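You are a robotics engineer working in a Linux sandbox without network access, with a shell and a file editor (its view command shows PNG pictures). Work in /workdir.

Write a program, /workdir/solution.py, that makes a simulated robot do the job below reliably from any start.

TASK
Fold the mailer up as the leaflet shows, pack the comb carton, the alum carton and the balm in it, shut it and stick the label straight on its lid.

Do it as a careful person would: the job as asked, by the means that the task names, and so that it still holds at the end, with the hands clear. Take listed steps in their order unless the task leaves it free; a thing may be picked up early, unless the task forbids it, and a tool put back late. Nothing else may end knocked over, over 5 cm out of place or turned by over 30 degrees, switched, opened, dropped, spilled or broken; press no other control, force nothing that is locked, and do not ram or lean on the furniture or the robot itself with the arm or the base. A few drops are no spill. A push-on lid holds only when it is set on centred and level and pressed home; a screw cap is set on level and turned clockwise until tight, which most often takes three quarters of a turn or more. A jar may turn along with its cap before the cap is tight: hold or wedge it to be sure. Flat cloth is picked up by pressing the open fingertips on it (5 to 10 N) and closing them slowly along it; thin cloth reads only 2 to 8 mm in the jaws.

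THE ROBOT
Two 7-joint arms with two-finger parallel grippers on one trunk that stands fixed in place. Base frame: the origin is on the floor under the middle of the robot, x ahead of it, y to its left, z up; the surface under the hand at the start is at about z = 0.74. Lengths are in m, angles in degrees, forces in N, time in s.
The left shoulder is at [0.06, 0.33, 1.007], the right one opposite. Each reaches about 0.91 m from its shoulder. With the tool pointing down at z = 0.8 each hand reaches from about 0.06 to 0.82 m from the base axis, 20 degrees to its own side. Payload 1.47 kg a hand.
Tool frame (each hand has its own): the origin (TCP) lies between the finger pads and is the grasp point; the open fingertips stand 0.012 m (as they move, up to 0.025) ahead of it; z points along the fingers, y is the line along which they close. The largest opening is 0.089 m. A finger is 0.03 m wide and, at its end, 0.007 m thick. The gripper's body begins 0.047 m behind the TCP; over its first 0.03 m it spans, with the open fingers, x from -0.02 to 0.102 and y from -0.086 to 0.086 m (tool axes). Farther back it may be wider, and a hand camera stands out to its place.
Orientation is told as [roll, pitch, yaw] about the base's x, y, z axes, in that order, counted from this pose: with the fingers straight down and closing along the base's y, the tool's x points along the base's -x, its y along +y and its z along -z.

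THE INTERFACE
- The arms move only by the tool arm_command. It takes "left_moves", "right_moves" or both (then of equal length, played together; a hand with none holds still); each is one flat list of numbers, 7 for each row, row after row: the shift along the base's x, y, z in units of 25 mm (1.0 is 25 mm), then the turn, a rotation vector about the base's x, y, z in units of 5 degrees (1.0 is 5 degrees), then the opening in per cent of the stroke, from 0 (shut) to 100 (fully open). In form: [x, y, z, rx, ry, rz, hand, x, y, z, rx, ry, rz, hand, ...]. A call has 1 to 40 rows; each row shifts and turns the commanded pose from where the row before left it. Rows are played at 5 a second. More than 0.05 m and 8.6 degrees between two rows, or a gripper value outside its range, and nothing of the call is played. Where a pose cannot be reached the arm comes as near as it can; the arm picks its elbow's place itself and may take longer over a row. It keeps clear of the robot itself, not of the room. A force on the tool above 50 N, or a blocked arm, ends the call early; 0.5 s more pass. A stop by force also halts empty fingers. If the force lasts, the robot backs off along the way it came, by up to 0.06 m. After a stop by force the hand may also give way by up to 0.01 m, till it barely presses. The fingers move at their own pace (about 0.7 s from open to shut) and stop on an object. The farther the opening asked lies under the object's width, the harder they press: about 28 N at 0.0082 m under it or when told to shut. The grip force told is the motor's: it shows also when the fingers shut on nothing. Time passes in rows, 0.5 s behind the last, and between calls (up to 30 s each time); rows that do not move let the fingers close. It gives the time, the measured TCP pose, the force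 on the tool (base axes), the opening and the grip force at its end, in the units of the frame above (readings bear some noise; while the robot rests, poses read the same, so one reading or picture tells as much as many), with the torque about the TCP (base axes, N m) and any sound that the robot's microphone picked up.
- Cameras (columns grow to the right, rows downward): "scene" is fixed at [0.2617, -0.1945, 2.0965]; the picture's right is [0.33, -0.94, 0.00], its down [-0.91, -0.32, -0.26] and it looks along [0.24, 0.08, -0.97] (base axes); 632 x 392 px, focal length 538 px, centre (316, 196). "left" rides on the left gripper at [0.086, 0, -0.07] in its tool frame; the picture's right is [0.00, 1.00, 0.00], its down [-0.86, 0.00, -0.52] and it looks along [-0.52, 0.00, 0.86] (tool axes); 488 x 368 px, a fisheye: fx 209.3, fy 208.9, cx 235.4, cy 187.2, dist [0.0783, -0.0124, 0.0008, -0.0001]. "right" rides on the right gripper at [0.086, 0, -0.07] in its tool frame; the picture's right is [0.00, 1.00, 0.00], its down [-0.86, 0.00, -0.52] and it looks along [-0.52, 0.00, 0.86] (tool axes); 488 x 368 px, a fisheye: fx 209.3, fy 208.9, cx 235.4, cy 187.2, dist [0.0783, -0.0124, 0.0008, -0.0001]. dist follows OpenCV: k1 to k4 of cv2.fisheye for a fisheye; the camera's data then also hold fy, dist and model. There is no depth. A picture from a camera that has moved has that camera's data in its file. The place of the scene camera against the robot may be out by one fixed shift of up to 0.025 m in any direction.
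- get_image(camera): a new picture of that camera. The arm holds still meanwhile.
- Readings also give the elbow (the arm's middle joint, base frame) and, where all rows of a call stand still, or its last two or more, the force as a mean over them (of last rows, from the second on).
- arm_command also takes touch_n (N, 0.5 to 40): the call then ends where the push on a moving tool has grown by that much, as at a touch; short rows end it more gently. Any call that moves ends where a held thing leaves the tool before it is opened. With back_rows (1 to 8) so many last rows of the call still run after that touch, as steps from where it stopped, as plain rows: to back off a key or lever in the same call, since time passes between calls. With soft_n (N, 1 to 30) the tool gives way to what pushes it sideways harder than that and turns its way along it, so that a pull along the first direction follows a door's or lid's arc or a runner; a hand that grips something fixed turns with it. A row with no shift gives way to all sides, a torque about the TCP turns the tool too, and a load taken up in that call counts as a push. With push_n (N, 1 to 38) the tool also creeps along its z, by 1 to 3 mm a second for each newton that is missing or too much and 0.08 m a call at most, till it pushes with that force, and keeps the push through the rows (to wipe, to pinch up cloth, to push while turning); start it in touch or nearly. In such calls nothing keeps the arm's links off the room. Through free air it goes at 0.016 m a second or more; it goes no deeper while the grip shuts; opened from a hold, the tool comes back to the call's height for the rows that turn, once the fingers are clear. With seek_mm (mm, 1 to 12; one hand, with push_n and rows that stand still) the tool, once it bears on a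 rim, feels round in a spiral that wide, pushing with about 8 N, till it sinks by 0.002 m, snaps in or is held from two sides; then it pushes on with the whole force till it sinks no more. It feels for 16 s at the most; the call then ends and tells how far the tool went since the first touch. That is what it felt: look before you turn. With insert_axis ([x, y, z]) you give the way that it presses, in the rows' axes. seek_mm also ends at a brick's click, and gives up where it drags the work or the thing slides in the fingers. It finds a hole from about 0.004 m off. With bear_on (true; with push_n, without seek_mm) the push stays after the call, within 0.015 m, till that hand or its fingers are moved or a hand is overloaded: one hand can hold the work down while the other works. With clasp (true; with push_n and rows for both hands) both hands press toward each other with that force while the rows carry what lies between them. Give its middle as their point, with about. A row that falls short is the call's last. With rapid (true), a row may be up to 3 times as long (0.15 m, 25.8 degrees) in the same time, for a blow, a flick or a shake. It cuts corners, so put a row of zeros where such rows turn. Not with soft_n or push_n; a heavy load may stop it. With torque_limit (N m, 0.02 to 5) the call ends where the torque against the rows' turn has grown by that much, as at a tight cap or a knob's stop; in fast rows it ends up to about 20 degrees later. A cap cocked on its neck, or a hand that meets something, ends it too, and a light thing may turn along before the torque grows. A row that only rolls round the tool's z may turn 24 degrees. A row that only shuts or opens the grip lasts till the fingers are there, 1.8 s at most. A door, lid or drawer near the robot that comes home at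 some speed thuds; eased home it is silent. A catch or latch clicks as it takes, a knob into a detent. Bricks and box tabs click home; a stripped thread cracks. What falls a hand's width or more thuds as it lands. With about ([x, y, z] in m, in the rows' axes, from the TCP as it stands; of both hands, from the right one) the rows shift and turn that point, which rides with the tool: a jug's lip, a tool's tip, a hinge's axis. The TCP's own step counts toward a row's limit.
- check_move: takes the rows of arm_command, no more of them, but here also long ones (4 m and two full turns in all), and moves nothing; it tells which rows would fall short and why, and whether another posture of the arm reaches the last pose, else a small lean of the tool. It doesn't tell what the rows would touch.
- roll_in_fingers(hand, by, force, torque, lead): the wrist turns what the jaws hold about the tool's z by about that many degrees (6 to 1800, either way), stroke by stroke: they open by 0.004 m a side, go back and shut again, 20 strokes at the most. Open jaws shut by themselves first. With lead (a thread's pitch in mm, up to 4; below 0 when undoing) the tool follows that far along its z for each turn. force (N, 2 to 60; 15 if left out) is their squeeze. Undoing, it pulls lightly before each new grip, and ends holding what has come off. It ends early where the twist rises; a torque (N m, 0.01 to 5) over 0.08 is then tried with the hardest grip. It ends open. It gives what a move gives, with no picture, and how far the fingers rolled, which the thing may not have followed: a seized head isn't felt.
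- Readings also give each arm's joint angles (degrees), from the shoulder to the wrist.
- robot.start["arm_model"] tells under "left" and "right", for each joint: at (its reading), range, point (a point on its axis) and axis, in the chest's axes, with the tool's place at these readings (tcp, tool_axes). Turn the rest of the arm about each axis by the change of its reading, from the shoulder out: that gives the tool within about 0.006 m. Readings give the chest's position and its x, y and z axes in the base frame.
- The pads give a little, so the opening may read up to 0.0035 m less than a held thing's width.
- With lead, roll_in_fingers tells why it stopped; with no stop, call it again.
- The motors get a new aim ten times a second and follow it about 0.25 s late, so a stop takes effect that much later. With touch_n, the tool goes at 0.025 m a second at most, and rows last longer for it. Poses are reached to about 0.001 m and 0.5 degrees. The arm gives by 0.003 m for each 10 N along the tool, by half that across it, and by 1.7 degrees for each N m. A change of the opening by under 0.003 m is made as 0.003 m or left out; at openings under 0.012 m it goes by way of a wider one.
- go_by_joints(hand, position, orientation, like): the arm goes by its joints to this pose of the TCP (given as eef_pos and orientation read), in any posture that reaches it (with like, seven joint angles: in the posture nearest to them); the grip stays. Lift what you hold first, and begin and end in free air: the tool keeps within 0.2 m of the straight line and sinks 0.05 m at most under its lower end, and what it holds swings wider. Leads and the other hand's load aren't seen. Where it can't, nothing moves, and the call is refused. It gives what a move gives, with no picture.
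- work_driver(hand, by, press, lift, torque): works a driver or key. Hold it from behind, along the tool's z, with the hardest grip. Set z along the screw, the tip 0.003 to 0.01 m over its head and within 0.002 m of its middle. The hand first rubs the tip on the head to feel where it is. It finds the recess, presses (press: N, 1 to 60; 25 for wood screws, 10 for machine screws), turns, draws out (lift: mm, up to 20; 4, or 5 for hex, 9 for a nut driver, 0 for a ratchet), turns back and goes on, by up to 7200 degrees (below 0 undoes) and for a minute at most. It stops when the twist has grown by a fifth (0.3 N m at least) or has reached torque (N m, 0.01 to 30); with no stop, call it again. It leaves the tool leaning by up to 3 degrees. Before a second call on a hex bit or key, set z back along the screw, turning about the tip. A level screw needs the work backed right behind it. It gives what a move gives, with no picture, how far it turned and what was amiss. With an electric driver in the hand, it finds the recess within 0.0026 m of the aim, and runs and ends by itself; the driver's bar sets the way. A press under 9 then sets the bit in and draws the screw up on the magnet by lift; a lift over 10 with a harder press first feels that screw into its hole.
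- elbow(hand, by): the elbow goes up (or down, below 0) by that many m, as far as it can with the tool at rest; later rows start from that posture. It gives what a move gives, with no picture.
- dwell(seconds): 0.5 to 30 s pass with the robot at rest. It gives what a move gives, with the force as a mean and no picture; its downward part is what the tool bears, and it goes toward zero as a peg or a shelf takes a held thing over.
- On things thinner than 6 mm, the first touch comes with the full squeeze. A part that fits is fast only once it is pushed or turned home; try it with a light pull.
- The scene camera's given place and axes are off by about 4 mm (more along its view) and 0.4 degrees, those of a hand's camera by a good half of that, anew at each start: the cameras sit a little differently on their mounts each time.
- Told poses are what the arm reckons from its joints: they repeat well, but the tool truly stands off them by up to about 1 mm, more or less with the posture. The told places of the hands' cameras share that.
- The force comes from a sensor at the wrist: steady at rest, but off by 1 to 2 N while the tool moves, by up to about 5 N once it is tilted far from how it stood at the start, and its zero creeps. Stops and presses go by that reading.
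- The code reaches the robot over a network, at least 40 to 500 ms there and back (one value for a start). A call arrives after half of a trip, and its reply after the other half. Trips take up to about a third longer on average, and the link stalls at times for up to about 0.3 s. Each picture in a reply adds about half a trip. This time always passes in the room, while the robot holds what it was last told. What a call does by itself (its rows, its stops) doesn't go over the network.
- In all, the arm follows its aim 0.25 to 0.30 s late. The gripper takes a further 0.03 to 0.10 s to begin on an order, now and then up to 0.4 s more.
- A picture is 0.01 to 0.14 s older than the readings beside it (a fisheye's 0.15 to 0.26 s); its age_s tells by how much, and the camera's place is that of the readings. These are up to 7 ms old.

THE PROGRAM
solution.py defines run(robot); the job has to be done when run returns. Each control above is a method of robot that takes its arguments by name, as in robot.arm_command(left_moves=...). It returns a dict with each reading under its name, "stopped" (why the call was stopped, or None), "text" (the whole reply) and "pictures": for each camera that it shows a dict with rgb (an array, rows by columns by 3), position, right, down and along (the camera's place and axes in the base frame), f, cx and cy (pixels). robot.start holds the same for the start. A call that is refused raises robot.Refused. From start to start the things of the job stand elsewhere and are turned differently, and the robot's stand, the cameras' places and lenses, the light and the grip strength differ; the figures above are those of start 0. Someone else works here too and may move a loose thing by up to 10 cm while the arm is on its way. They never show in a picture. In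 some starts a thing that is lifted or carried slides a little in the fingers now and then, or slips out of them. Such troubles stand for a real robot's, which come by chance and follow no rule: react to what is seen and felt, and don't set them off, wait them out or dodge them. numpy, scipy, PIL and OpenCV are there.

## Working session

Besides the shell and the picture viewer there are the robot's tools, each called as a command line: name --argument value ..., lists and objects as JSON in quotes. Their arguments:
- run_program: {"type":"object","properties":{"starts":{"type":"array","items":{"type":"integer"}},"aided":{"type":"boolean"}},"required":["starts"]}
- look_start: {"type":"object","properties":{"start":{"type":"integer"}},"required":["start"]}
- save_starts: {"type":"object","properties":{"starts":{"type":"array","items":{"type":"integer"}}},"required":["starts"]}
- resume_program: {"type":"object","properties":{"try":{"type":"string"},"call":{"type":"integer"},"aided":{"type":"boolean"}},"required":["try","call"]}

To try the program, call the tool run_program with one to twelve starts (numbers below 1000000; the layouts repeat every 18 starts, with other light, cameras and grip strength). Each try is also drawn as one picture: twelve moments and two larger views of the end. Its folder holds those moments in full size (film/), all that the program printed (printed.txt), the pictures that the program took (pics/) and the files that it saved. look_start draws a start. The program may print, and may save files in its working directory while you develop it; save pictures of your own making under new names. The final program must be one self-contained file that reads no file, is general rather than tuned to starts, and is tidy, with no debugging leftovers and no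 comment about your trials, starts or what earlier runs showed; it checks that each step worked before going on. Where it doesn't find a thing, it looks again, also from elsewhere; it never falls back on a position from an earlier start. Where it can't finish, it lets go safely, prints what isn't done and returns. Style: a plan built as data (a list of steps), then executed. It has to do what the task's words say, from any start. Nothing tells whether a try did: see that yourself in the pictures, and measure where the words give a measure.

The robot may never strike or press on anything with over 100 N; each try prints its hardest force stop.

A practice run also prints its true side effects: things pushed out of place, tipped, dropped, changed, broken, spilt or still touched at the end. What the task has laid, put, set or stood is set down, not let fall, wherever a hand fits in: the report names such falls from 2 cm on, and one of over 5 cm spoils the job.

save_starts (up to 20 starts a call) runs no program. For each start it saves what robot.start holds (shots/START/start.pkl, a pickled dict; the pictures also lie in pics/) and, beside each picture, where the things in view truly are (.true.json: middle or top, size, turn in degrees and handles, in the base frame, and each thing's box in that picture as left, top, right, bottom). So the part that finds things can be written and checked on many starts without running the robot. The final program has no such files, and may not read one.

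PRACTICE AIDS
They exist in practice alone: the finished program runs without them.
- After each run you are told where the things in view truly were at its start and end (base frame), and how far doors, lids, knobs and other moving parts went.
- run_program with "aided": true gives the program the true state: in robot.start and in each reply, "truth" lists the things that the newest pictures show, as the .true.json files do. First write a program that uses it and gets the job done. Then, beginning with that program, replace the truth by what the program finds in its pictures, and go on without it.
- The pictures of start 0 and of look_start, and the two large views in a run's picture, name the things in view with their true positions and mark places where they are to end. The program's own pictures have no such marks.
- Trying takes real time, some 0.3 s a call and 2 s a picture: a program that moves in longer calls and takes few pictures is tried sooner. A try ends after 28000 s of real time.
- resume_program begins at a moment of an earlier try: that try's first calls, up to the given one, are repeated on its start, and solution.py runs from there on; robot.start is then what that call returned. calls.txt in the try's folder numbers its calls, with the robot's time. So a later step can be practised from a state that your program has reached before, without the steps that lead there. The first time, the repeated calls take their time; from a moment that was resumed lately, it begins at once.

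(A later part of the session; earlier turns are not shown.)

run_program --starts '[80,81,82,83,84,85,86,87,88,89,90,91]' --aided false

```text
start 80: the program ran to its end; ended at 1168 s after 793 calls; force stops 0; side effects: none; picture: runs/077_start80/film.png
truly, at the start (base frame, m): mailer middle [0.319, 0.104, 0.741], turned -110.0 degrees; comb carton middle [0.58, 0.261, 0.748], turned -121.0 degrees; mailer inside top [0.323, 0.102, 0.743], turned -110.0 degrees; alum carton middle [0.398, 0.35, 0.748], turned 32.0 degrees; balm middle [0.326, 0.436, 0.748], turned -137.0 degrees; label middle [0.326, -0.299, 0.815], turned -97.0 degrees; mailer right lid wing middle [0.428, -0.036, 0.741], turned to 0.0 degrees (shut 90.0, open 0.0); mailer lid middle [0.461, 0.053, 0.741], turned to -0.0 degrees (shut 90.0, open 0.0); mailer tuck flap middle [0.528, 0.03, 0.741], turned to -0.0 degrees (shut 90.0, open 0.0); mailer right back ear middle [0.356, -0.014, 0.741], turned to 0.0 degrees (shut 90.0, open 0.0); mailer back wall middle [0.391, 0.078, 0.741], turned to -0.0 degrees (shut 90.0, open 0.0); mailer leaflet middle [0.724, -0.038, 0.873], turned -106.0 degrees; mailer left inner wall middle [0.382, 0.28, 0.741], turned to -0.0 degrees (shut 90.0, open 0.0); mailer left lid wing middle [0.492, 0.144, 0.741], turned to 0.0 degrees (shut 90.0, open 0.0); mailer right outer wall middle [0.281, -0.006, 0.741], turned to -0.0 degrees (shut 90.0, open 0.0); mailer right wall top middle [0.269, -0.039, 0.741], turned to -0.0 degrees (shut 90.0, open 0.0)
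truly, at the end (base frame, m): mailer middle [0.407, 0.063, 0.741], turned -93.0 degrees; label middle [0.404, 0.044, 0.806], turned -93.0 degrees; mailer right wall top middle [0.402, -0.017, 0.807], turned to 86.4 degrees (shut 90.0, open 0.0); mailer left wall top middle [0.411, 0.143, 0.807], turned to 85.2 degrees (shut 90.0, open 0.0); mailer right outer wall middle [0.402, -0.02, 0.774], turned to 89.6 degrees (shut 90.0, open 0.0); mailer left outer wall middle [0.412, 0.146, 0.774], turned to 89.6 degrees (shut 90.0, open 0.0); mailer left inner wall middle [0.411, 0.139, 0.775], turned to 94.2 degrees (shut 90.0, open 0.0); mailer lid middle [0.407, 0.063, 0.805], turned to 91.5 degrees (shut 90.0, open 0.0); label feeder middle [0.386, -0.307, 0.777], turned -97.0 degrees; mailer front wall middle [0.363, 0.066, 0.774], turned to 89.3 degrees (shut 90.0, open 0.0); mailer back wall middle [0.45, 0.061, 0.774], turned to 91.1 degrees (shut 90.0, open 0.0); mailer leaflet middle [0.724, -0.038, 0.873], turned -106.0 degrees
truly, parts that move: mailer right lid wing turns from 90 (shut) to 0 (open) degrees: 0 at the start, 0 to 172 on the way, 97.7 at the end; mailer lid turns from 90 (shut) to 0 (open) degrees: -0 at the start, -7 to 91.5 on the way, 91.5 at the end; mailer tuck flap turns from 90 (shut) to 0 (open) degrees: -0 at the start, -1.2 to 115.3 on the way, 88.1 at the end; mailer right back ear turns from 90 (shut) to 0 (open) degrees: 0 at the start, -3.3 to 90.1 on the way, 89.3 at the end; mailer back wall turns from 90 (shut) to 0 (open) degrees: -0 at the start, -0 to 138.2 on the way, 91.1 at the end; mailer left inner wall turns from 90 (shut) to 0 (open) degrees: -0 at the start, -0 to 110.5 on the way, 94.2 at the end; mailer left lid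 wing turns from 90 (shut) to 0 (open) degrees: 0 at the start, -3.5 to 172 on the way, 97.4 at the end; mailer right outer wall turns from 90 (shut) to 0 (open) degrees: -0 at the start, -0 to 90.4 on the way, 89.6 at the end
The mailer is folded, packed, shut and labelled.

start 81: the program ran to its end; ended at 1465 s after 773 calls; force stops 0; side effects: none; picture: runs/077_start81/film.png
truly, at the start (base frame, m): mailer middle [0.326, 0.043, 0.741], turned -115.0 degrees; comb carton middle [0.576, 0.381, 0.748], turned 127.0 degrees; mailer inside top [0.329, 0.041, 0.743], turned -115.0 degrees; alum carton middle [0.448, 0.342, 0.748], turned -93.0 degrees; balm middle [0.363, 0.447, 0.748], turned 51.0 degrees; label middle [0.419, -0.225, 0.815], turned -103.0 degrees; mailer lid middle [0.462, -0.021, 0.741], turned to -0.0 degrees (shut 90.0, open 0.0); mailer left lid wing middle [0.501, 0.066, 0.741], turned to 0.0 degrees (shut 90.0, open 0.0); mailer tuck flap middle [0.526, -0.051, 0.741], turned to -0.0 degrees (shut 90.0, open 0.0); mailer back wall middle [0.395, 0.011, 0.741], turned to -0.0 degrees (shut 90.0, open 0.0); mailer left back ear middle [0.435, 0.101, 0.741], turned to 0.0 degrees (shut 90.0, open 0.0); mailer right lid wing middle [0.42, -0.106, 0.741], turned to 0.0 degrees (shut 90.0, open 0.0); mailer leaflet middle [0.741, 0.082, 0.873], turned -101.0 degrees; mailer right back ear middle [0.351, -0.078, 0.741], turned to 0.0 degrees (shut 90.0, open 0.0); mailer left outer wall middle [0.375, 0.148, 0.741], turned to -0.0 degrees (shut 90.0, open 0.0); label feeder middle [0.478, -0.239, 0.777], turned -103.0 degrees
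truly, at the end (base frame, m): label middle [0.415, 0.089, 0.806], turned -92.0 degrees; mailer right wall top middle [0.415, 0.028, 0.807], turned to 84.5 degrees (shut 90.0, open 0.0); mailer left wall top middle [0.421, 0.188, 0.807], turned to 87.3 degrees (shut 90.0, open 0.0); mailer right outer wall middle [0.415, 0.025, 0.774], turned to 89.6 degrees (shut 90.0, open 0.0); mailer left outer wall middle [0.421, 0.192, 0.774], turned to 89.6 degrees (shut 90.0, open 0.0); mailer right inner wall middle [0.415, 0.032, 0.776], turned to 94.8 degrees (shut 90.0, open 0.0); mailer left inner wall middle [0.421, 0.184, 0.775], turned to 92.0 degrees (shut 90.0, open 0.0); mailer lid middle [0.419, 0.108, 0.805], turned to 91.5 degrees (shut 90.0, open 0.0); label feeder middle [0.478, -0.239, 0.777], turned -103.0 degrees; mailer front wall middle [0.374, 0.11, 0.774], turned to 89.3 degrees (shut 90.0, open 0.0); mailer back wall middle [0.461, 0.106, 0.774], turned to 91.1 degrees (shut 90.0, open 0.0); mailer leaflet middle [0.741, 0.082, 0.873], turned -101.0 degrees
truly, parts that move: mailer lid turns from 90 (shut) to 0 (open) degrees: -0 at the start, -6.9 to 91.5 on the way, 91.5 at the end; mailer left lid wing turns from 90 (shut) to 0 (open) degrees: 0 at the start, -2.9 to 172 on the way, 101.8 at the end; mailer tuck flap turns from 90 (shut) to 0 (open) degrees: -0 at the start, -0 to 115 on the way, 88.1 at the end; mailer back wall turns from 90 (shut) to 0 (open) degrees: -0 at the start, -0 to 138.4 on the way, 91.1 at the end; mailer left back ear turns from 90 (shut) to 0 (open) degrees: 0 at the start, -3.5 to 90 on the way, 89.3 at the end; mailer right lid wing turns from 90 (shut) to 0 (open) degrees: 0 at the start, 0 to 172 on the way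, 95.5 at the end; mailer right back ear turns from 90 (shut) to 0 (open) degrees: 0 at the start, -3.5 to 90.1 on the way, 89.3 at the end; mailer left outer wall turns from 90 (shut) to 0 (open) degrees: -0 at the start, -0.1 to 90.4 on the way, 89.6 at the end
The mailer is folded, packed, shut and labelled.

start 82: the program ran to its end; ended at 1199 s after 624 calls; force stops 0; side effects: none; picture: runs/077_start82/film.png
truly, at the start (base frame, m): mailer middle [0.411, 0.05, 0.741], turned -124.0 degrees; comb carton middle [0.536, 0.317, 0.748], turned 127.0 degrees; mailer inside top [0.414, 0.048, 0.743], turned -124.0 degrees; alum carton middle [0.423, 0.285, 0.748], turned 172.0 degrees; balm middle [0.516, 0.425, 0.748], turned -69.0 degrees; label middle [0.437, -0.317, 0.815], turned -96.0 degrees; mailer right back ear middle [0.416, -0.073, 0.741], turned to 0.0 degrees (shut 90.0, open 0.0); mailer right outer wall middle [0.345, -0.046, 0.741], turned to -0.0 degrees (shut 90.0, open 0.0); mailer right wall top middle [0.325, -0.075, 0.741], turned to -0.0 degrees (shut 90.0, open 0.0); mailer right inner wall middle [0.305, -0.104, 0.741], turned to -0.0 degrees (shut 90.0, open 0.0); mailer right lid wing middle [0.48, -0.113, 0.741], turned to 0.0 degrees (shut 90.0, open 0.0); mailer left inner wall middle [0.516, 0.205, 0.741], turned to -0.0 degrees (shut 90.0, open 0.0); mailer back wall middle [0.474, 0.007, 0.741], turned to -0.0 degrees (shut 90.0, open 0.0); mailer right front ear middle [0.294, 0.01, 0.741], turned to -0.0 degrees (shut 90.0, open 0.0); mailer lid middle [0.535, -0.035, 0.741], turned to -0.0 degrees (shut 90.0, open 0.0); mailer left wall top middle [0.496, 0.176, 0.741], turned to -0.0 degrees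 (shut 90.0, open 0.0)
truly, at the end (base frame, m): mailer middle [0.474, 0.021, 0.741], turned -91.0 degrees; comb carton middle [0.536, 0.317, 0.748], turned 127.0 degrees; mailer inside top [0.478, 0.021, 0.743], turned -91.0 degrees; alum carton middle [0.423, 0.285, 0.748], turned 172.0 degrees; balm middle [0.516, 0.425, 0.748], turned -69.0 degrees; label middle [0.437, -0.317, 0.815], turned -96.0 degrees; mailer right lid wing middle [0.568, -0.076, 0.833], turned to 0.7 degrees (shut 90.0, open 0.0); mailer left wall top middle [0.475, 0.101, 0.807], turned to 84.2 degrees (shut 90.0, open 0.0); mailer left lid wing middle [0.571, 0.114, 0.833], turned to 0.9 degrees (shut 90.0, open 0.0); mailer right inner wall middle [0.47, -0.155, 0.768], turned to -0.1 degrees (shut 90.0, open 0.0); mailer left outer wall middle [0.475, 0.104, 0.774], turned to 89.6 degrees (shut 90.0, open 0.0); mailer right front ear middle [0.447, -0.064, 0.772], turned to 73.2 degrees (shut 90.0, open 0.0); mailer left inner wall middle [0.475, 0.097, 0.776], turned to 95.1 degrees (shut 90.0, open 0.0); mailer right back ear middle [0.515, -0.065, 0.777], turned to 75.9 degrees (shut 90.0, open 0.0); mailer left back ear middle [0.518, 0.1, 0.778], turned to 89.1 degrees (shut 90.0, open 0.0); mailer tuck flap middle [0.605, 0.018, 0.896], turned to 0.6 degrees (shut 90.0, open 0.0)
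truly, parts that move: mailer right back ear turns from 90 (shut) to 0 (open) degrees: 0 at the start, -3.3 to 80.3 on the way, 75.9 at the end; mailer right outer wall turns from 90 (shut) to 0 (open) degrees: -0 at the start, -0.7 to 9.8 on the way, 0 at the end; mailer right wall top turns from 90 (shut) to 0 (open) degrees: -0 at the start, -0.1 to 81.5 on the way, 44.2 at the end; mailer right inner wall turns from 90 (shut) to 0 (open) degrees: -0 at the start, -0.3 to 10.7 on the way, -0.1 at the end; mailer right lid wing turns from 90 (shut) to 0 (open) degrees: 0 at the start, -1.5 to 3.7 on the way, 0.7 at the end; mailer left inner wall turns from 90 (shut) to 0 (open) degrees: -0 at the start, -0 to 109 on the way, 95.1 at the end; mailer back wall turns from 90 (shut) to 0 (open) degrees: -0 at the start, -0 to 138.1 on the way, 60.3 at the end; mailer right front ear turns from 90 (shut) to 0 (open) degrees: -0 at the start, -1 to 100.3 on the way, 73.2 at the end
Trying to roll and lock the right side: the side wall did not roll together.
Trying to roll and lock the right side: the side wall did not roll together.
Trying to roll and lock the right side: the side wall did not roll together.
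Trying to roll and lock the right side: the side wall did not roll together.
Trying to roll and lock the right side: the side wall did not roll together.
Not done: roll and lock the right side; stand the back wall upright; pack the comb carton; pack the alum carton; pack the balm; crease the tuck flap; turn the left wing in; turn the right wing in; shut the lid; lay the label on the lid; press the label down.

start 83: the program ran to its end; ended at 1189 s after 793 calls; force stops 0; side effects: none; picture: runs/077_start83/film.png
truly, at the start (base frame, m): mailer middle [0.451, 0.084, 0.741], turned -123.0 degrees; comb carton middle [0.667, 0.305, 0.748], turned -42.0 degrees; mailer inside top [0.454, 0.082, 0.743], turned -123.0 degrees; alum carton middle [0.35, 0.235, 0.748], turned -125.0 degrees; balm middle [0.452, 0.289, 0.748], turned 87.0 degrees; label middle [0.548, -0.282, 0.815], turned -63.0 degrees; mailer right back ear middle [0.459, -0.039, 0.741], turned to 0.0 degrees (shut 90.0, open 0.0); mailer left inner wall middle [0.552, 0.241, 0.741], turned to -0.0 degrees (shut 90.0, open 0.0); mailer right lid wing middle [0.524, -0.077, 0.741], turned to 0.0 degrees (shut 90.0, open 0.0); mailer right outer wall middle [0.387, -0.013, 0.741], turned to -0.0 degrees (shut 90.0, open 0.0); mailer left wall top middle [0.533, 0.212, 0.741], turned to -0.0 degrees (shut 90.0, open 0.0); mailer right wall top middle [0.368, -0.043, 0.741], turned to -0.0 degrees (shut 90.0, open 0.0); mailer back wall middle [0.514, 0.043, 0.741], turned to -0.0 degrees (shut 90.0, open 0.0); mailer right inner wall middle [0.349, -0.072, 0.741], turned to -0.0 degrees (shut 90.0, open 0.0); mailer left front ear middle [0.442, 0.208, 0.741], turned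 to -0.0 degrees (shut 90.0, open 0.0); mailer lid middle [0.577, 0.003, 0.741], turned to -0.0 degrees (shut 90.0, open 0.0)
truly, at the end (base frame, m): label middle [0.457, 0.032, 0.806], turned -96.0 degrees; mailer right wall top middle [0.453, -0.028, 0.807], turned to 83.3 degrees (shut 90.0, open 0.0); mailer left wall top middle [0.469, 0.132, 0.807], turned to 82.0 degrees (shut 90.0, open 0.0); mailer left outer wall middle [0.469, 0.135, 0.774], turned to 89.6 degrees (shut 90.0, open 0.0); mailer right outer wall middle [0.453, -0.031, 0.774], turned to 89.6 degrees (shut 90.0, open 0.0); mailer left inner wall middle [0.469, 0.128, 0.776], turned to 97.3 degrees (shut 90.0, open 0.0); mailer right inner wall middle [0.453, -0.024, 0.776], turned to 96.1 degrees (shut 90.0, open 0.0); mailer lid middle [0.461, 0.052, 0.805], turned to 91.5 degrees (shut 90.0, open 0.0); mailer front wall middle [0.417, 0.057, 0.774], turned to 89.3 degrees (shut 90.0, open 0.0); label feeder middle [0.602, -0.254, 0.777], turned -63.0 degrees
truly, parts that move: mailer right back ear turns from 90 (shut) to 0 (open) degrees: 0 at the start, -2.8 to 90 on the way, 89.3 at the end; mailer left inner wall turns from 90 (shut) to 0 (open) degrees: -0 at the start, -0 to 110.3 on the way, 97.3 at the end; mailer right lid wing turns from 90 (shut) to 0 (open) degrees: 0 at the start, 0 to 172 on the way, 101.2 at the end; mailer right outer wall turns from 90 (shut) to 0 (open) degrees: -0 at the start, -0 to 90.4 on the way, 89.6 at the end; mailer left wall top turns from 90 (shut) to 0 (open) degrees: -0 at the start, -0.8 to 99.9 on the way, 82 at the end; mailer right wall top turns from 90 (shut) to 0 (open) degrees: -0 at the start, -0 to 99.2 on the way, 83.3 at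 the end; mailer back wall turns from 90 (shut) to 0 (open) degrees: -0 at the start, -0 to 137.6 on the way, 91 at the end; mailer right inner wall turns from 90 (shut) to 0 (open) degrees: -0 at the start, -0 to 109.9 on the way, 96.1 at the end
Trying to lay the mailer square to the robot: the fingers missed the balm.
The mailer is folded, packed, shut and labelled.

start 84: the program ran to its end; ended at 1011 s after 662 calls; force stops 0; side effects: none; picture: runs/077_start84/film.png
truly, at the start (base frame, m): mailer middle [0.35, 0.031, 0.741], turned -83.0 degrees; comb carton middle [0.465, 0.235, 0.748], turned 22.0 degrees; mailer inside top [0.354, 0.031, 0.743], turned -83.0 degrees; alum carton middle [0.432, 0.398, 0.748], turned -84.0 degrees; balm middle [0.323, 0.382, 0.748], turned -111.0 degrees; label middle [0.335, -0.262, 0.815], turned -84.0 degrees; mailer right back ear middle [0.435, -0.059, 0.741], turned to 0.0 degrees (shut 90.0, open 0.0); mailer right lid wing middle [0.509, -0.047, 0.741], turned to 0.0 degrees (shut 90.0, open 0.0); mailer back wall middle [0.426, 0.04, 0.741], turned to -0.0 degrees (shut 90.0, open 0.0); mailer right outer wall middle [0.363, -0.084, 0.741], turned to -0.0 degrees (shut 90.0, open 0.0); mailer lid middle [0.5, 0.048, 0.741], turned to -0.0 degrees (shut 90.0, open 0.0); mailer right wall top middle [0.367, -0.12, 0.741], turned to -0.0 degrees (shut 90.0, open 0.0); mailer right inner wall middle [0.371, -0.155, 0.741], turned to -0.0 degrees (shut 90.0, open 0.0); mailer tuck flap middle [0.57, 0.056, 0.741], turned to -0.0 degrees (shut 90.0, open 0.0); label feeder middle [0.396, -0.256, 0.777], turned -84.0 degrees; mailer right front ear middle [0.288, -0.076, 0.741],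 turned to -0.0 degrees (shut 90.0, open 0.0)
truly, at the end (base frame, m): mailer middle [0.458, 0.091, 0.741], turned -93.0 degrees; comb carton middle [0.536, 0.462, 0.748], turned 22.0 degrees; mailer inside top [0.462, 0.091, 0.743], turned -93.0 degrees; alum carton middle [0.432, 0.398, 0.748], turned -84.0 degrees; balm middle [0.323, 0.382, 0.748], turned -111.0 degrees; label middle [0.335, -0.262, 0.815], turned -84.0 degrees; mailer right lid wing middle [0.55, -0.01, 0.833], turned to 0.7 degrees (shut 90.0, open 0.0); mailer left wall top middle [0.463, 0.171, 0.807], turned to 84.5 degrees (shut 90.0, open 0.0); mailer left lid wing middle [0.56, 0.18, 0.833], turned to 1.0 degrees (shut 90.0, open 0.0); mailer right inner wall middle [0.448, -0.086, 0.767], turned to -0.3 degrees (shut 90.0, open 0.0); mailer left outer wall middle [0.463, 0.174, 0.774], turned to 89.6 degrees (shut 90.0, open 0.0); mailer right front ear middle [0.428, 0.006, 0.772], turned to 71.2 degrees (shut 90.0, open 0.0); mailer left inner wall middle [0.463, 0.167, 0.776], turned to 94.9 degrees (shut 90.0, open 0.0); mailer right back ear middle [0.497, 0.004, 0.777], turned to 75.1 degrees (shut 90.0, open 0.0); mailer tuck flap middle [0.591, 0.083, 0.895], turned to 0.6 degrees (shut 90.0, open 0.0); mailer left back ear middle [0.506, 0.168, 0.778], turned to 89.1 degrees (shut 90.0, open 0.0)
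truly, parts that move: mailer right back ear turns from 90 (shut) to 0 (open) degrees: 0 at the start, -3.5 to 79.7 on the way, 75.1 at the end; mailer right lid wing turns from 90 (shut) to 0 (open) degrees: 0 at the start, -1.3 to 3.8 on the way, 0.7 at the end; mailer back wall turns from 90 (shut) to 0 (open) degrees: -0 at the start, -0 to 138.3 on the way, 59.6 at the end; mailer right outer wall turns from 90 (shut) to 0 (open) degrees: -0 at the start, -0.3 to 12.4 on the way, 0 at the end; mailer lid turns from 90 (shut) to 0 (open) degrees: -0 at the start, -0.9 to 12.2 on the way, -0.1 at the end; mailer right wall top turns from 90 (shut) to 0 (open) degrees: -0 at the start, -0 to 77.9 on the way, 42 at the end; mailer right inner wall turns from 90 (shut) to 0 (open) degrees: -0 at the start, -0.5 to 10.8 on the way, -0.3 at the end; mailer tuck flap turns from 90 (shut) to 0 (open) degrees: -0 at the start, -0 to 1.2 on the way, 0.6 at the end
Trying to roll and lock the right side: the side wall did not roll together.
Trying to roll and lock the right side: the side wall did not roll together.
Trying to roll and lock the right side: the side wall did not roll together.
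Trying to roll and lock the right side: the side wall did not roll together.
Trying to roll and lock the right side: the side wall did not roll together.
Not done: roll and lock the right side; stand the back wall upright; pack the comb carton; pack the alum carton; pack the balm; crease the tuck flap; turn the left wing in; turn the right wing in; shut the lid; lay the label on the lid; press the label down.

start 85: the program ran to its end; ended at 1535 s after 883 calls; force stops 0; side effects: none; picture: runs/077_start85/film.png
truly, at the start (base frame, m): mailer middle [0.323, -0.003, 0.741], turned -81.0 degrees; comb carton middle [0.577, 0.231, 0.748], turned 171.0 degrees; mailer inside top [0.327, -0.002, 0.743], turned -81.0 degrees; alum carton middle [0.445, 0.254, 0.748], turned 113.0 degrees; balm middle [0.414, 0.345, 0.748], turned -167.0 degrees; label middle [0.398, -0.394, 0.815], turned -54.0 degrees; mailer right back ear middle [0.411, -0.089, 0.741], turned to 0.0 degrees (shut 90.0, open 0.0); mailer right outer wall middle [0.34, -0.118, 0.741], turned to -0.0 degrees (shut 90.0, open 0.0); mailer back wall middle [0.399, 0.008, 0.741], turned to -0.0 degrees (shut 90.0, open 0.0); mailer right wall top middle [0.346, -0.153, 0.741], turned to -0.0 degrees (shut 90.0, open 0.0); mailer right lid wing middle [0.485, -0.075, 0.741], turned to 0.0 degrees (shut 90.0, open 0.0); mailer lid middle [0.472, 0.019, 0.741], turned to -0.0 degrees (shut 90.0, open 0.0); mailer right inner wall middle [0.351, -0.188, 0.741], turned to -0.0 degrees (shut 90.0, open 0.0); mailer right front ear middle [0.264, -0.111, 0.741], turned to -0.0 degrees (shut 90.0, open 0.0); mailer front wall middle [0.248, -0.014, 0.741], turned to -0.0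 degrees (shut 90.0, open 0.0); mailer left back ear middle [0.382, 0.106, 0.741], turned to 0.0 degrees (shut 90.0, open 0.0)
truly, at the end (base frame, m): mailer middle [0.449, 0.008, 0.741], turned -92.0 degrees; label middle [0.447, -0.011, 0.806], turned -92.0 degrees; mailer left wall top middle [0.452, 0.089, 0.807], turned to 85.1 degrees (shut 90.0, open 0.0); mailer right wall top middle [0.446, -0.072, 0.807], turned to 82.7 degrees (shut 90.0, open 0.0); mailer left outer wall middle [0.453, 0.092, 0.774], turned to 89.6 degrees (shut 90.0, open 0.0); mailer right outer wall middle [0.446, -0.075, 0.774], turned to 89.6 degrees (shut 90.0, open 0.0); mailer left inner wall middle [0.452, 0.085, 0.775], turned to 94.2 degrees (shut 90.0, open 0.0); mailer lid middle [0.45, 0.008, 0.805], turned to 91.5 degrees (shut 90.0, open 0.0); label feeder middle [0.447, -0.358, 0.777], turned -54.0 degrees; mailer front wall middle [0.405, 0.01, 0.774], turned to 89.3 degrees (shut 90.0, open 0.0); mailer back wall middle [0.492, 0.007, 0.774], turned to 91.0 degrees (shut 90.0, open 0.0); mailer leaflet middle [0.767, -0.074, 0.873], turned -96.0 degrees
truly, parts that move: mailer right back ear turns from 90 (shut) to 0 (open) degrees: 0 at the start, -3.1 to 90 on the way, 89.3 at the end; mailer right outer wall turns from 90 (shut) to 0 (open) degrees: -0 at the start, -0 to 90.4 on the way, 89.6 at the end; mailer back wall turns from 90 (shut) to 0 (open) degrees: -0 at the start, -0 to 137.9 on the way, 91 at the end; mailer right wall top turns from 90 (shut) to 0 (open) degrees: -0 at the start, -0.1 to 98.8 on the way, 82.7 at the end; mailer right lid wing turns from 90 (shut) to 0 (open) degrees: 0 at the start, 0 to 172 on the way, 101.4 at the end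; mailer lid turns from 90 (shut) to 0 (open) degrees: -0 at the start, -5.9 to 91.5 on the way, 91.5 at the end; mailer right inner wall turns from 90 (shut) to 0 (open) degrees: -0 at the start, -0 to 110.2 on the way, 96.6 at the end; mailer right front ear turns from 90 (shut) to 0 (open) degrees: -0 at the start, -1 to 90.1 on the way, 89.3 at the end
Trying to start the back wall's crease: the back wall stayed flat.
Trying to pack the comb carton: the fingers missed the comb carton.
The mailer is folded, packed, shut and labelled.

start 86: the program ran to its end; ended at 1387 s after 802 calls; force stops 0; side effects: none; picture: runs/077_start86/film.png
truly, at the start (base frame, m): mailer middle [0.419, 0.006, 0.741], turned -116.0 degrees; comb carton middle [0.643, 0.121, 0.748], turned -43.0 degrees; mailer inside top [0.423, 0.004, 0.743], turned -116.0 degrees; alum carton middle [0.391, 0.208, 0.748], turned 127.0 degrees; balm middle [0.518, 0.317, 0.748], turned -102.0 degrees; label middle [0.599, -0.35, 0.815], turned -69.0 degrees; mailer right back ear middle [0.441, -0.116, 0.741], turned to 0.0 degrees (shut 90.0, open 0.0); mailer right lid wing middle [0.51, -0.146, 0.741], turned to 0.0 degrees (shut 90.0, open 0.0); mailer right wall top middle [0.351, -0.13, 0.741], turned to -0.0 degrees (shut 90.0, open 0.0); mailer right outer wall middle [0.367, -0.098, 0.741], turned to -0.0 degrees (shut 90.0, open 0.0); mailer right inner wall middle [0.336, -0.161, 0.741], turned to -0.0 degrees (shut 90.0, open 0.0); mailer back wall middle [0.487, -0.028, 0.741], turned to -0.0 degrees (shut 90.0, open 0.0); mailer lid middle [0.554, -0.061, 0.741], turned to -0.0 degrees (shut 90.0, open 0.0); mailer right front ear middle [0.308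, -0.049, 0.741], turned to -0.0 degrees (shut 90.0, open 0.0); mailer tuck flap middle [0.617, -0.093, 0.741], turned to -0.0 degrees (shut 90.0, open 0.0); mailer front wall middle [0.351, 0.04, 0.741], turned to 0.0 degrees (shut 90.0, open 0.0)
truly, at the end (base frame, m): label middle [0.465, -0.019, 0.806], turned -93.0 degrees; mailer right wall top middle [0.464, -0.079, 0.807], turned to 85.3 degrees (shut 90.0, open 0.0); mailer left wall top middle [0.47, 0.081, 0.807], turned to 85.8 degrees (shut 90.0, open 0.0); mailer right outer wall middle [0.464, -0.082, 0.774], turned to 89.6 degrees (shut 90.0, open 0.0); mailer left outer wall middle [0.47, 0.085, 0.774], turned to 89.6 degrees (shut 90.0, open 0.0); mailer right inner wall middle [0.464, -0.075, 0.775], turned to 94.0 degrees (shut 90.0, open 0.0); mailer left inner wall middle [0.47, 0.077, 0.775], turned to 93.5 degrees (shut 90.0, open 0.0); mailer lid middle [0.467, 0.001, 0.805], turned to 91.5 degrees (shut 90.0, open 0.0); mailer front wall middle [0.423, 0.003, 0.774], turned to 89.3 degrees (shut 90.0, open 0.0); mailer back wall middle [0.51, 0.0, 0.774], turned to 91.0 degrees (shut 90.0, open 0.0); label feeder middle [0.656, -0.328, 0.777], turned -69.0 degrees
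truly, parts that move: mailer right back ear turns from 90 (shut) to 0 (open) degrees: 0 at the start, -3.5 to 90 on the way, 89.3 at the end; mailer right lid wing turns from 90 (shut) to 0 (open) degrees: 0 at the start, 0 to 172 on the way, 101.4 at the end; mailer right wall top turns from 90 (shut) to 0 (open) degrees: -0 at the start, -0 to 98.8 on the way, 85.3 at the end; mailer right outer wall turns from 90 (shut) to 0 (open) degrees: -0 at the start, -0 to 90.4 on the way, 89.6 at the end; mailer right inner wall turns from 90 (shut) to 0 (open) degrees: -0 at the start, -0.1 to 109.3 on the way, 94 at the end; mailer back wall turns from 90 (shut) to 0 (open) degrees: -0 at the start, -0 to 138.3 on the way, 91 at the end; mailer lid turns from 90 (shut) to 0 (open) degrees: -0 at the start, -7.3 to 91.5 on the way, 91.5 at the end; mailer right front ear turns from 90 (shut) to 0 (open) degrees: -0 at the start, -1 to 90.1 on the way, 89.3 at the end
The mailer is folded, packed, shut and labelled.

start 87: the program ran to its end; ended at 1454 s after 839 calls; force stops 0; side effects: none; picture: runs/077_start87/film.png
truly, at the start (base frame, m): mailer middle [0.506, -0.065, 0.741], turned -126.0 degrees; comb carton middle [0.653, 0.337, 0.748], turned 171.0 degrees; mailer inside top [0.509, -0.067, 0.743], turned -126.0 degrees; alum carton middle [0.57, 0.245, 0.748], turned -67.0 degrees; balm middle [0.426, 0.185, 0.748], turned 145.0 degrees; label middle [0.572, -0.361, 0.815], turned -52.0 degrees; mailer right outer wall middle [0.437, -0.158, 0.741], turned to -0.0 degrees (shut 90.0, open 0.0); mailer right back ear middle [0.508, -0.188, 0.741], turned to 0.0 degrees (shut 90.0, open 0.0); mailer right wall top middle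 [0.416, -0.187, 0.741], turned to -0.0 degrees (shut 90.0, open 0.0); mailer back wall middle [0.567, -0.109, 0.741], turned to -0.0 degrees (shut 90.0, open 0.0); mailer right front ear middle [0.388, -0.101, 0.741], turned to -0.0 degrees (shut 90.0, open 0.0); mailer front wall middle [0.445, -0.02, 0.741], turned to 0.0 degrees (shut 90.0, open 0.0); mailer right inner wall middle [0.396, -0.216, 0.741], turned to -0.0 degrees (shut 90.0, open 0.0); mailer right lid wing middle [0.57, -0.229, 0.741], turned to 0.0 degrees (shut 90.0, open 0.0); mailer lid middle [0.627, -0.153, 0.741], turned to -0.0 degrees (shut 90.0, open 0.0); mailer left back ear middle [0.624, -0.029, 0.741], turned to 0.0 degrees (shut 90.0, open 0.0)
truly, at the end (base frame, m): label middle [0.471, -0.012, 0.806], turned -90.0 degrees; mailer right wall top middle [0.471, -0.072, 0.807], turned to 84.3 degrees (shut 90.0, open 0.0); mailer left wall top middle [0.476, 0.088, 0.807], turned to 85.7 degrees (shut 90.0, open 0.0); mailer right outer wall middle [0.47, -0.075, 0.774], turned to 89.6 degrees (shut 90.0, open 0.0); mailer left outer wall middle [0.476, 0.092, 0.774], turned to 89.6 degrees (shut 90.0, open 0.0); mailer right inner wall middle [0.471, -0.068, 0.776], turned to 95.0 degrees (shut 90.0, open 0.0); mailer left inner wall middle [0.476, 0.084, 0.775], turned to 93.7 degrees (shut 90.0, open 0.0); mailer lid middle [0.474, 0.008, 0.805], turned to 91.5 degrees (shut 90.0, open 0.0); mailer front wall middle [0.43, 0.01, 0.774], turned to 89.3 degrees (shut 90.0, open 0.0); label feeder middle [0.62, -0.324, 0.777], turned -52.0 degrees
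truly, parts that move: mailer right outer wall turns from 90 (shut) to 0 (open) degrees: -0 at the start, -0 to 90.4 on the way, 89.6 at the end; mailer right back ear turns from 90 (shut) to 0 (open) degrees: 0 at the start, -3.5 to 90 on the way, 89.3 at the end; mailer right wall top turns from 90 (shut) to 0 (open) degrees: -0 at the start, -0 to 98.4 on the way, 84.3 at the end; mailer back wall turns from 90 (shut) to 0 (open) degrees: -0 at the start, -0 to 138.3 on the way, 91.1 at the end; mailer right front ear turns from 90 (shut) to 0 (open) degrees: -0 at the start, -1.1 to 90.1 on the way, 89.3 at the end; mailer front wall turns from 90 (shut) to 0 (open) degrees: 0 at the start, 0 to 91.2 on the way, 89.3 at the end; mailer right inner wall turns from 90 (shut) to 0 (open) degrees: -0 at the start, -0 to 108.9 on the way, 95 at the end; mailer right lid wing turns from 90 (shut) to 0 (open) degrees: 0 at the start, -1.2 to 172 on the way, 94 at the end
Trying to turn the right front ear in: the fingers missed the front wall.
The mailer is folded, packed, shut and labelled.

start 88: the program ran to its end; ended at 1210 s after 851 calls; force stops 1, the hardest at 51 N; side effects: none; picture: runs/077_start88/film.png
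truly, at the start (base frame, m): mailer middle [0.336, 0.134, 0.741], turned -108.0 degrees; comb carton middle [0.608, 0.346, 0.748], turned 3.0 degrees; mailer inside top [0.34, 0.133, 0.743], turned -108.0 degrees; alum carton middle [0.421, 0.385, 0.748], turned 163.0 degrees; balm middle [0.367, 0.495, 0.748], turned 44.0 degrees; label middle [0.324, -0.238, 0.815], turned -73.0 degrees; mailer lid middle [0.479, 0.088, 0.741], turned to -0.0 degrees (shut 90.0, open 0.0); mailer back wall middle [0.409, 0.111, 0.741], turned to -0.0 degrees (shut 90.0, open 0.0); mailer right lid wing middle [0.449, -0.003, 0.741], turned to 0.0 degrees (shut 90.0, open 0.0); mailer tuck flap middle [0.547, 0.066, 0.741], turned to -0.0 degrees (shut 90.0, open 0.0); mailer right back ear middle [0.376, 0.017, 0.741], turned to 0.0 degrees (shut 90.0, open 0.0); mailer left lid wing middle [0.508, 0.178, 0.741], turned to 0.0 degrees (shut 90.0, open 0.0); mailer left inner wall middle [0.394, 0.312, 0.741], turned to -0.0 degrees (shut 90.0, open 0.0); mailer left back ear middle [0.438, 0.205, 0.741], turned to 0.0 degrees (shut 90.0, open 0.0); mailer left wall top middle [0.383, 0.279, 0.741], turned to -0.0 degrees (shut 90.0, open 0.0); mailer left front ear middle [0.296, 0.251, 0.741], turned to -0.0 degrees (shut 90.0, open 0.0)
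truly, at the end (base frame, m): label middle [0.486, 0.097, 0.806], turned -98.0 degrees; mailer right wall top middle [0.479, 0.038, 0.806], turned to 93.1 degrees (shut 90.0, open 0.0); mailer left wall top middle [0.5, 0.197, 0.807], turned to 88.9 degrees (shut 90.0, open 0.0); mailer right lid wing middle [0.483, 0.047, 0.782], turned to 93.7 degrees (shut 90.0, open 0.0); mailer right outer wall middle [0.479, 0.035, 0.774], turned to 89.6 degrees (shut 90.0, open 0.0); mailer right inner wall middle [0.48, 0.042, 0.774], turned to 86.3 degrees (shut 90.0, open 0.0); mailer left outer wall middle [0.501, 0.2, 0.774], turned to 89.6 degrees (shut 90.0, open 0.0); mailer left inner wall middle [0.5, 0.193, 0.775], turned to 90.4 degrees (shut 90.0, open 0.0); mailer lid middle [0.49, 0.117, 0.805], turned to 91.5 degrees (shut 90.0, open 0.0); label feeder middle [0.382, -0.221, 0.777], turned -73.0 degrees; mailer front wall middle [0.446, 0.123, 0.774], turned to 89.4 degrees (shut 90.0, open 0.0); mailer leaflet middle [0.812, 0.028, 0.873], turned -81.0 degrees
truly, parts that move: mailer lid turns from 90 (shut) to 0 (open) degrees: -0 at the start, -7.9 to 91.5 on the way, 91.5 at the end; mailer back wall turns from 90 (shut) to 0 (open) degrees: -0 at the start, -0 to 137.8 on the way, 91 at the end; mailer right lid wing turns from 90 (shut) to 0 (open) degrees: 0 at the start, -6.6 to 172 on the way, 93.7 at the end; mailer tuck flap turns from 90 (shut) to 0 (open) degrees: -0 at the start, -0.3 to 121.7 on the way, 88.1 at the end; mailer right back ear turns from 90 (shut) to 0 (open) degrees: 0 at the start, -2.9 to 90.1 on the way, 89.3 at the end; mailer left lid wing turns from 90 (shut) to 0 (open) degrees: 0 at the start, -2.7 to 172 on the way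, 93.5 at the end; mailer left inner wall turns from 90 (shut) to 0 (open) degrees: -0 at the start, -0 to 110.2 on the way, 90.4 at the end; mailer left back ear turns from 90 (shut) to 0 (open) degrees: 0 at the start, -2.9 to 90 on the way, 89.3 at the end
Trying to pack the comb carton: stopped in row 17 (left hand): the force on the tool passed its limit at 51 N (the readings are from after the stop); the commanded pose is now the measured one.
The mailer is folded, packed, shut and labelled.

start 89: the program ran to its end; ended at 1281 s after 790 calls; force stops 0; side effects: none; picture: runs/077_start89/film.png
truly, at the start (base frame, m): mailer middle [0.523, 0.006, 0.741], turned -84.0 degrees; comb carton middle [0.725, 0.213, 0.748], turned 43.0 degrees; mailer inside top [0.527, 0.006, 0.743], turned -84.0 degrees; alum carton middle [0.626, 0.296, 0.748], turned 26.0 degrees; balm middle [0.421, 0.208, 0.748], turned -79.0 degrees; label middle [0.534, -0.373, 0.815], turned -97.0 degrees; mailer right front ear middle [0.459, -0.1, 0.741], turned to -0.0 degrees (shut 90.0, open 0.0); mailer right inner wall middle [0.542, -0.18, 0.741], turned to -0.0 degrees (shut 90.0, open 0.0); mailer right wall top middle [0.539, -0.145, 0.741], turned to -0.0 degrees (shut 90.0, open 0.0); mailer right outer wall middle [0.535, -0.109, 0.741], turned to -0.0 degrees (shut 90.0, open 0.0); mailer front wall middle [0.448, -0.002, 0.741], turned to 0.0 degrees (shut 90.0, open 0.0); mailer right back ear middle [0.607, -0.085, 0.741], turned to 0.0 degrees (shut 90.0, open 0.0); mailer left inner wall middle [0.505, 0.192, 0.741], turned to -0.0 degrees (shut 90.0, open 0.0); mailer left wall top middle [0.508, 0.157, 0.741], turned to -0.0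 degrees (shut 90.0, open 0.0); mailer left front ear middle [0.44, 0.097, 0.741], turned to -0.0 degrees (shut 90.0, open 0.0); mailer left outer wall middle [0.512, 0.121, 0.741], turned to -0.0 degrees (shut 90.0, open 0.0)
truly, at the end (base frame, m): label middle [0.476, -0.017, 0.806], turned -91.0 degrees; mailer right wall top middle [0.474, -0.077, 0.807], turned to 85.3 degrees (shut 90.0, open 0.0); mailer left wall top middle [0.477, 0.083, 0.807], turned to 84.2 degrees (shut 90.0, open 0.0); mailer right outer wall middle [0.474, -0.08, 0.774], turned to 89.6 degrees (shut 90.0, open 0.0); mailer left outer wall middle [0.477, 0.087, 0.774], turned to 89.6 degrees (shut 90.0, open 0.0); mailer lid middle [0.476, 0.003, 0.805], turned to 91.5 degrees (shut 90.0, open 0.0); mailer front wall middle [0.432, 0.004, 0.774], turned to 89.3 degrees (shut 90.0, open 0.0); label feeder middle [0.594, -0.38, 0.777], turned -97.0 degrees
truly, parts that move: mailer right front ear turns from 90 (shut) to 0 (open) degrees: -0 at the start, -1 to 90 on the way, 89.3 at the end; mailer right inner wall turns from 90 (shut) to 0 (open) degrees: -0 at the start, -0 to 110 on the way, 94.1 at the end; mailer right wall top turns from 90 (shut) to 0 (open) degrees: -0 at the start, -0.1 to 98.7 on the way, 85.3 at the end; mailer right outer wall turns from 90 (shut) to 0 (open) degrees: -0 at the start, -0 to 90.4 on the way, 89.6 at the end; mailer front wall turns from 90 (shut) to 0 (open) degrees: 0 at the start, 0 to 91.2 on the way, 89.3 at the end; mailer right back ear turns from 90 (shut) to 0 (open) degrees: 0 at the start, -2.4 to 90 on the way, 89.3 at the end; mailer left inner wall turns from 90 (shut) to 0 (open) degrees: -0 at the start, -0.1 to 109.2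 on the way, 95.2 at the end; mailer left wall top turns from 90 (shut) to 0 (open) degrees: -0 at the start, -0.8 to 99 on the way, 84.2 at the end
The mailer is folded, packed, shut and labelled.

start 90: the program ran to its end; ended at 1235 s after 817 calls; force stops 0; side effects: none; picture: runs/077_start90/film.png
truly, at the start (base frame, m): mailer middle [0.483, -0.081, 0.741], turned -95.0 degrees; comb carton middle [0.646, 0.135, 0.748], turned -134.0 degrees; mailer inside top [0.487, -0.081, 0.743], turned -95.0 degrees; alum carton middle [0.547, 0.182, 0.748], turned 24.0 degrees; balm middle [0.675, 0.326, 0.748], turned 46.0 degrees; label middle [0.636, -0.384, 0.815], turned -57.0 degrees; mailer right front ear middle [0.4, -0.172, 0.741], turned to -0.0 degrees (shut 90.0, open 0.0); mailer right outer wall middle [0.473, -0.196, 0.741], turned to -0.0 degrees (shut 90.0, open 0.0); mailer right wall top middle [0.469, -0.232, 0.741], turned to -0.0 degrees (shut 90.0, open 0.0); mailer front wall middle [0.408, -0.074, 0.741], turned to -0.0 degrees (shut 90.0, open 0.0); mailer right inner wall middle [0.466, -0.267, 0.741], turned to -0.0 degrees (shut 90.0, open 0.0); mailer right back ear middle [0.548, -0.186, 0.741], turned to 0.0 degrees (shut 90.0, open 0.0); mailer left inner wall middle [0.5, 0.105, 0.741], turned to -0.0 degrees (shut 90.0, open 0.0); mailer left wall top middle [0.497, 0.071, 0.741], turned to -0.0 degrees (shut 90.0, open 0.0); mailer back wall middle [0.559, -0.088, 0.741], turned to -0.0 degrees (shut 90.0, open 0.0); mailer left front ear middle [0.418, 0.025, 0.741], turned to -0.0 degrees (shut 90.0, open 0.0)
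truly, at the end (base frame, m): label middle [0.467, -0.018, 0.806], turned -91.0 degrees; mailer right wall top middle [0.466, -0.079, 0.807], turned to 85.8 degrees (shut 90.0, open 0.0); mailer left wall top middle [0.47, 0.082, 0.807], turned to 83.6 degrees (shut 90.0, open 0.0); mailer right outer wall middle [0.466, -0.082, 0.774], turned to 89.6 degrees (shut 90.0, open 0.0); mailer left outer wall middle [0.47, 0.085, 0.774], turned to 89.6 degrees (shut 90.0, open 0.0); mailer left inner wall middle [0.469, 0.078, 0.776], turned to 95.7 degrees (shut 90.0, open 0.0); mailer lid middle [0.468, 0.001, 0.805], turned to 91.5 degrees (shut 90.0, open 0.0); mailer front wall middle [0.424, 0.002, 0.774], turned to 89.3 degrees (shut 90.0, open 0.0); label feeder middle [0.687, -0.351, 0.777], turned -57.0 degrees
truly, parts that move: mailer right front ear turns from 90 (shut) to 0 (open) degrees: -0 at the start, -1 to 90 on the way, 89.3 at the end; mailer right outer wall turns from 90 (shut) to 0 (open) degrees: -0 at the start, -0 to 90.4 on the way, 89.6 at the end; mailer right wall top turns from 90 (shut) to 0 (open) degrees: -0 at the start, -0.1 to 99.6 on the way, 85.8 at the end; mailer front wall turns from 90 (shut) to 0 (open) degrees: -0 at the start, -0 to 91.2 on the way, 89.3 at the end; mailer right inner wall turns from 90 (shut) to 0 (open) degrees: -0 at the start, -0 to 109.4 on the way, 93.5 at the end; mailer right back ear turns from 90 (shut) to 0 (open) degrees: 0 at the start, -3.2 to 90 on the way, 89.3 at the end; mailer left inner wall turns from 90 (shut) to 0 (open) degrees: -0 at the start, -0 to 109.2 on the way, 95.7 at the end; mailer left wall top turns from 90 (shut) to 0 (open) degrees: -0 at the start, -1 to 99 on the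 way, 83.6 at the end
The mailer is folded, packed, shut and labelled.

start 91: the program ran to its end; ended at 1190 s after 808 calls; force stops 0; side effects: none; picture: runs/077_start91/film.png
truly, at the start (base frame, m): mailer middle [0.295, -0.035, 0.741], turned -93.0 degrees; comb carton middle [0.376, 0.336, 0.748], turned 20.0 degrees; mailer inside top [0.299, -0.035, 0.743], turned -93.0 degrees; alum carton middle [0.269, 0.235, 0.748], turned 170.0 degrees; balm middle [0.443, 0.192, 0.748], turned 48.0 degrees; label middle [0.409, -0.372, 0.815], turned -55.0 degrees; mailer right lid wing middle [0.439, -0.137, 0.741], turned to 0.0 degrees (shut 90.0, open 0.0); mailer right back ear middle [0.364, -0.137, 0.741], turned to 0.0 degrees (shut 90.0, open 0.0); mailer lid middle [0.445, -0.042, 0.741], turned to -0.0 degrees (shut 90.0, open 0.0); mailer tuck flap middle [0.516, -0.046, 0.741], turned to -0.0 degrees (shut 90.0, open 0.0); mailer back wall middle [0.371, -0.039, 0.741], turned to -0.0 degrees (shut 90.0, open 0.0); label feeder middle [0.459, -0.337, 0.777], turned -55.0 degrees; mailer right outer wall middle [0.289, -0.151, 0.741], turned to -0.0 degrees (shut 90.0, open 0.0); mailer right wall top middle [0.287, -0.187, 0.741], turned to -0.0 degrees (shut 90.0, open 0.0); mailer right inner wall middle [0.286, -0.221, 0.741], turned to -0.0 degrees (shut 90.0, open 0.0); mailer left lid wing middle [0.449, 0.053, 0.741], turned to 0.0 degrees (shut 90.0, open 0.0)
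truly, at the end (base frame, m): label middle [0.415, -0.006, 0.806], turned -90.0 degrees; mailer right wall top middle [0.415, -0.068, 0.807], turned to 84.6 degrees (shut 90.0, open 0.0); mailer left wall top middle [0.417, 0.093, 0.807], turned to 83.2 degrees (shut 90.0, open 0.0); mailer right outer wall middle [0.415, -0.071, 0.774], turned to 89.6 degrees (shut 90.0, open 0.0); mailer left outer wall middle [0.417, 0.096, 0.774], turned to 89.6 degrees (shut 90.0, open 0.0); mailer right inner wall middle [0.415, -0.064, 0.776], turned to 94.8 degrees (shut 90.0, open 0.0); mailer left inner wall middle [0.417, 0.089, 0.776], turned to 96.1 degrees (shut 90.0, open 0.0); mailer lid middle [0.416, 0.013, 0.805], turned to 91.5 degrees (shut 90.0, open 0.0); label feeder middle [0.459, -0.337, 0.777], turned -55.0 degrees; mailer front wall middle [0.372, 0.013, 0.774], turned to 89.3 degrees (shut 90.0, open 0.0); mailer back wall middle [0.459, 0.012, 0.774], turned to 91.1 degrees (shut 90.0, open 0.0); mailer leaflet middle [0.717, 0.061, 0.873], turned -84.0 degrees
truly, parts that move: mailer right lid wing turns from 90 (shut) to 0 (open) degrees: 0 at the start, -1.9 to 172 on the way, 94.5 at the end; mailer right back ear turns from 90 (shut) to 0 (open) degrees: 0 at the start, -3.3 to 90 on the way, 89.3 at the end; mailer lid turns from 90 (shut) to 0 (open) degrees: -0 at the start, -6.6 to 91.5 on the way, 91.5 at the end; mailer tuck flap turns from 90 (shut) to 0 (open) degrees: -0 at the start, -1.2 to 115.4 on the way, 88.1 at the end; mailer back wall turns from 90 (shut) to 0 (open) degrees: -0 at the start, -0 to 138.1 on the way, 91.1 at the end; mailer right outer wall turns from 90 (shut) to 0 (open) degrees: -0 at the start, -0 to 90.4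 on the way, 89.6 at the end; mailer right wall top turns from 90 (shut) to 0 (open) degrees: -0 at the start, -0 to 98.8 on the way, 84.6 at the end; mailer right inner wall turns from 90 (shut) to 0 (open) degrees: -0 at the start, -0.2 to 109.8 on the way, 94.8 at the end
The mailer is folded, packed, shut and labelled.
```

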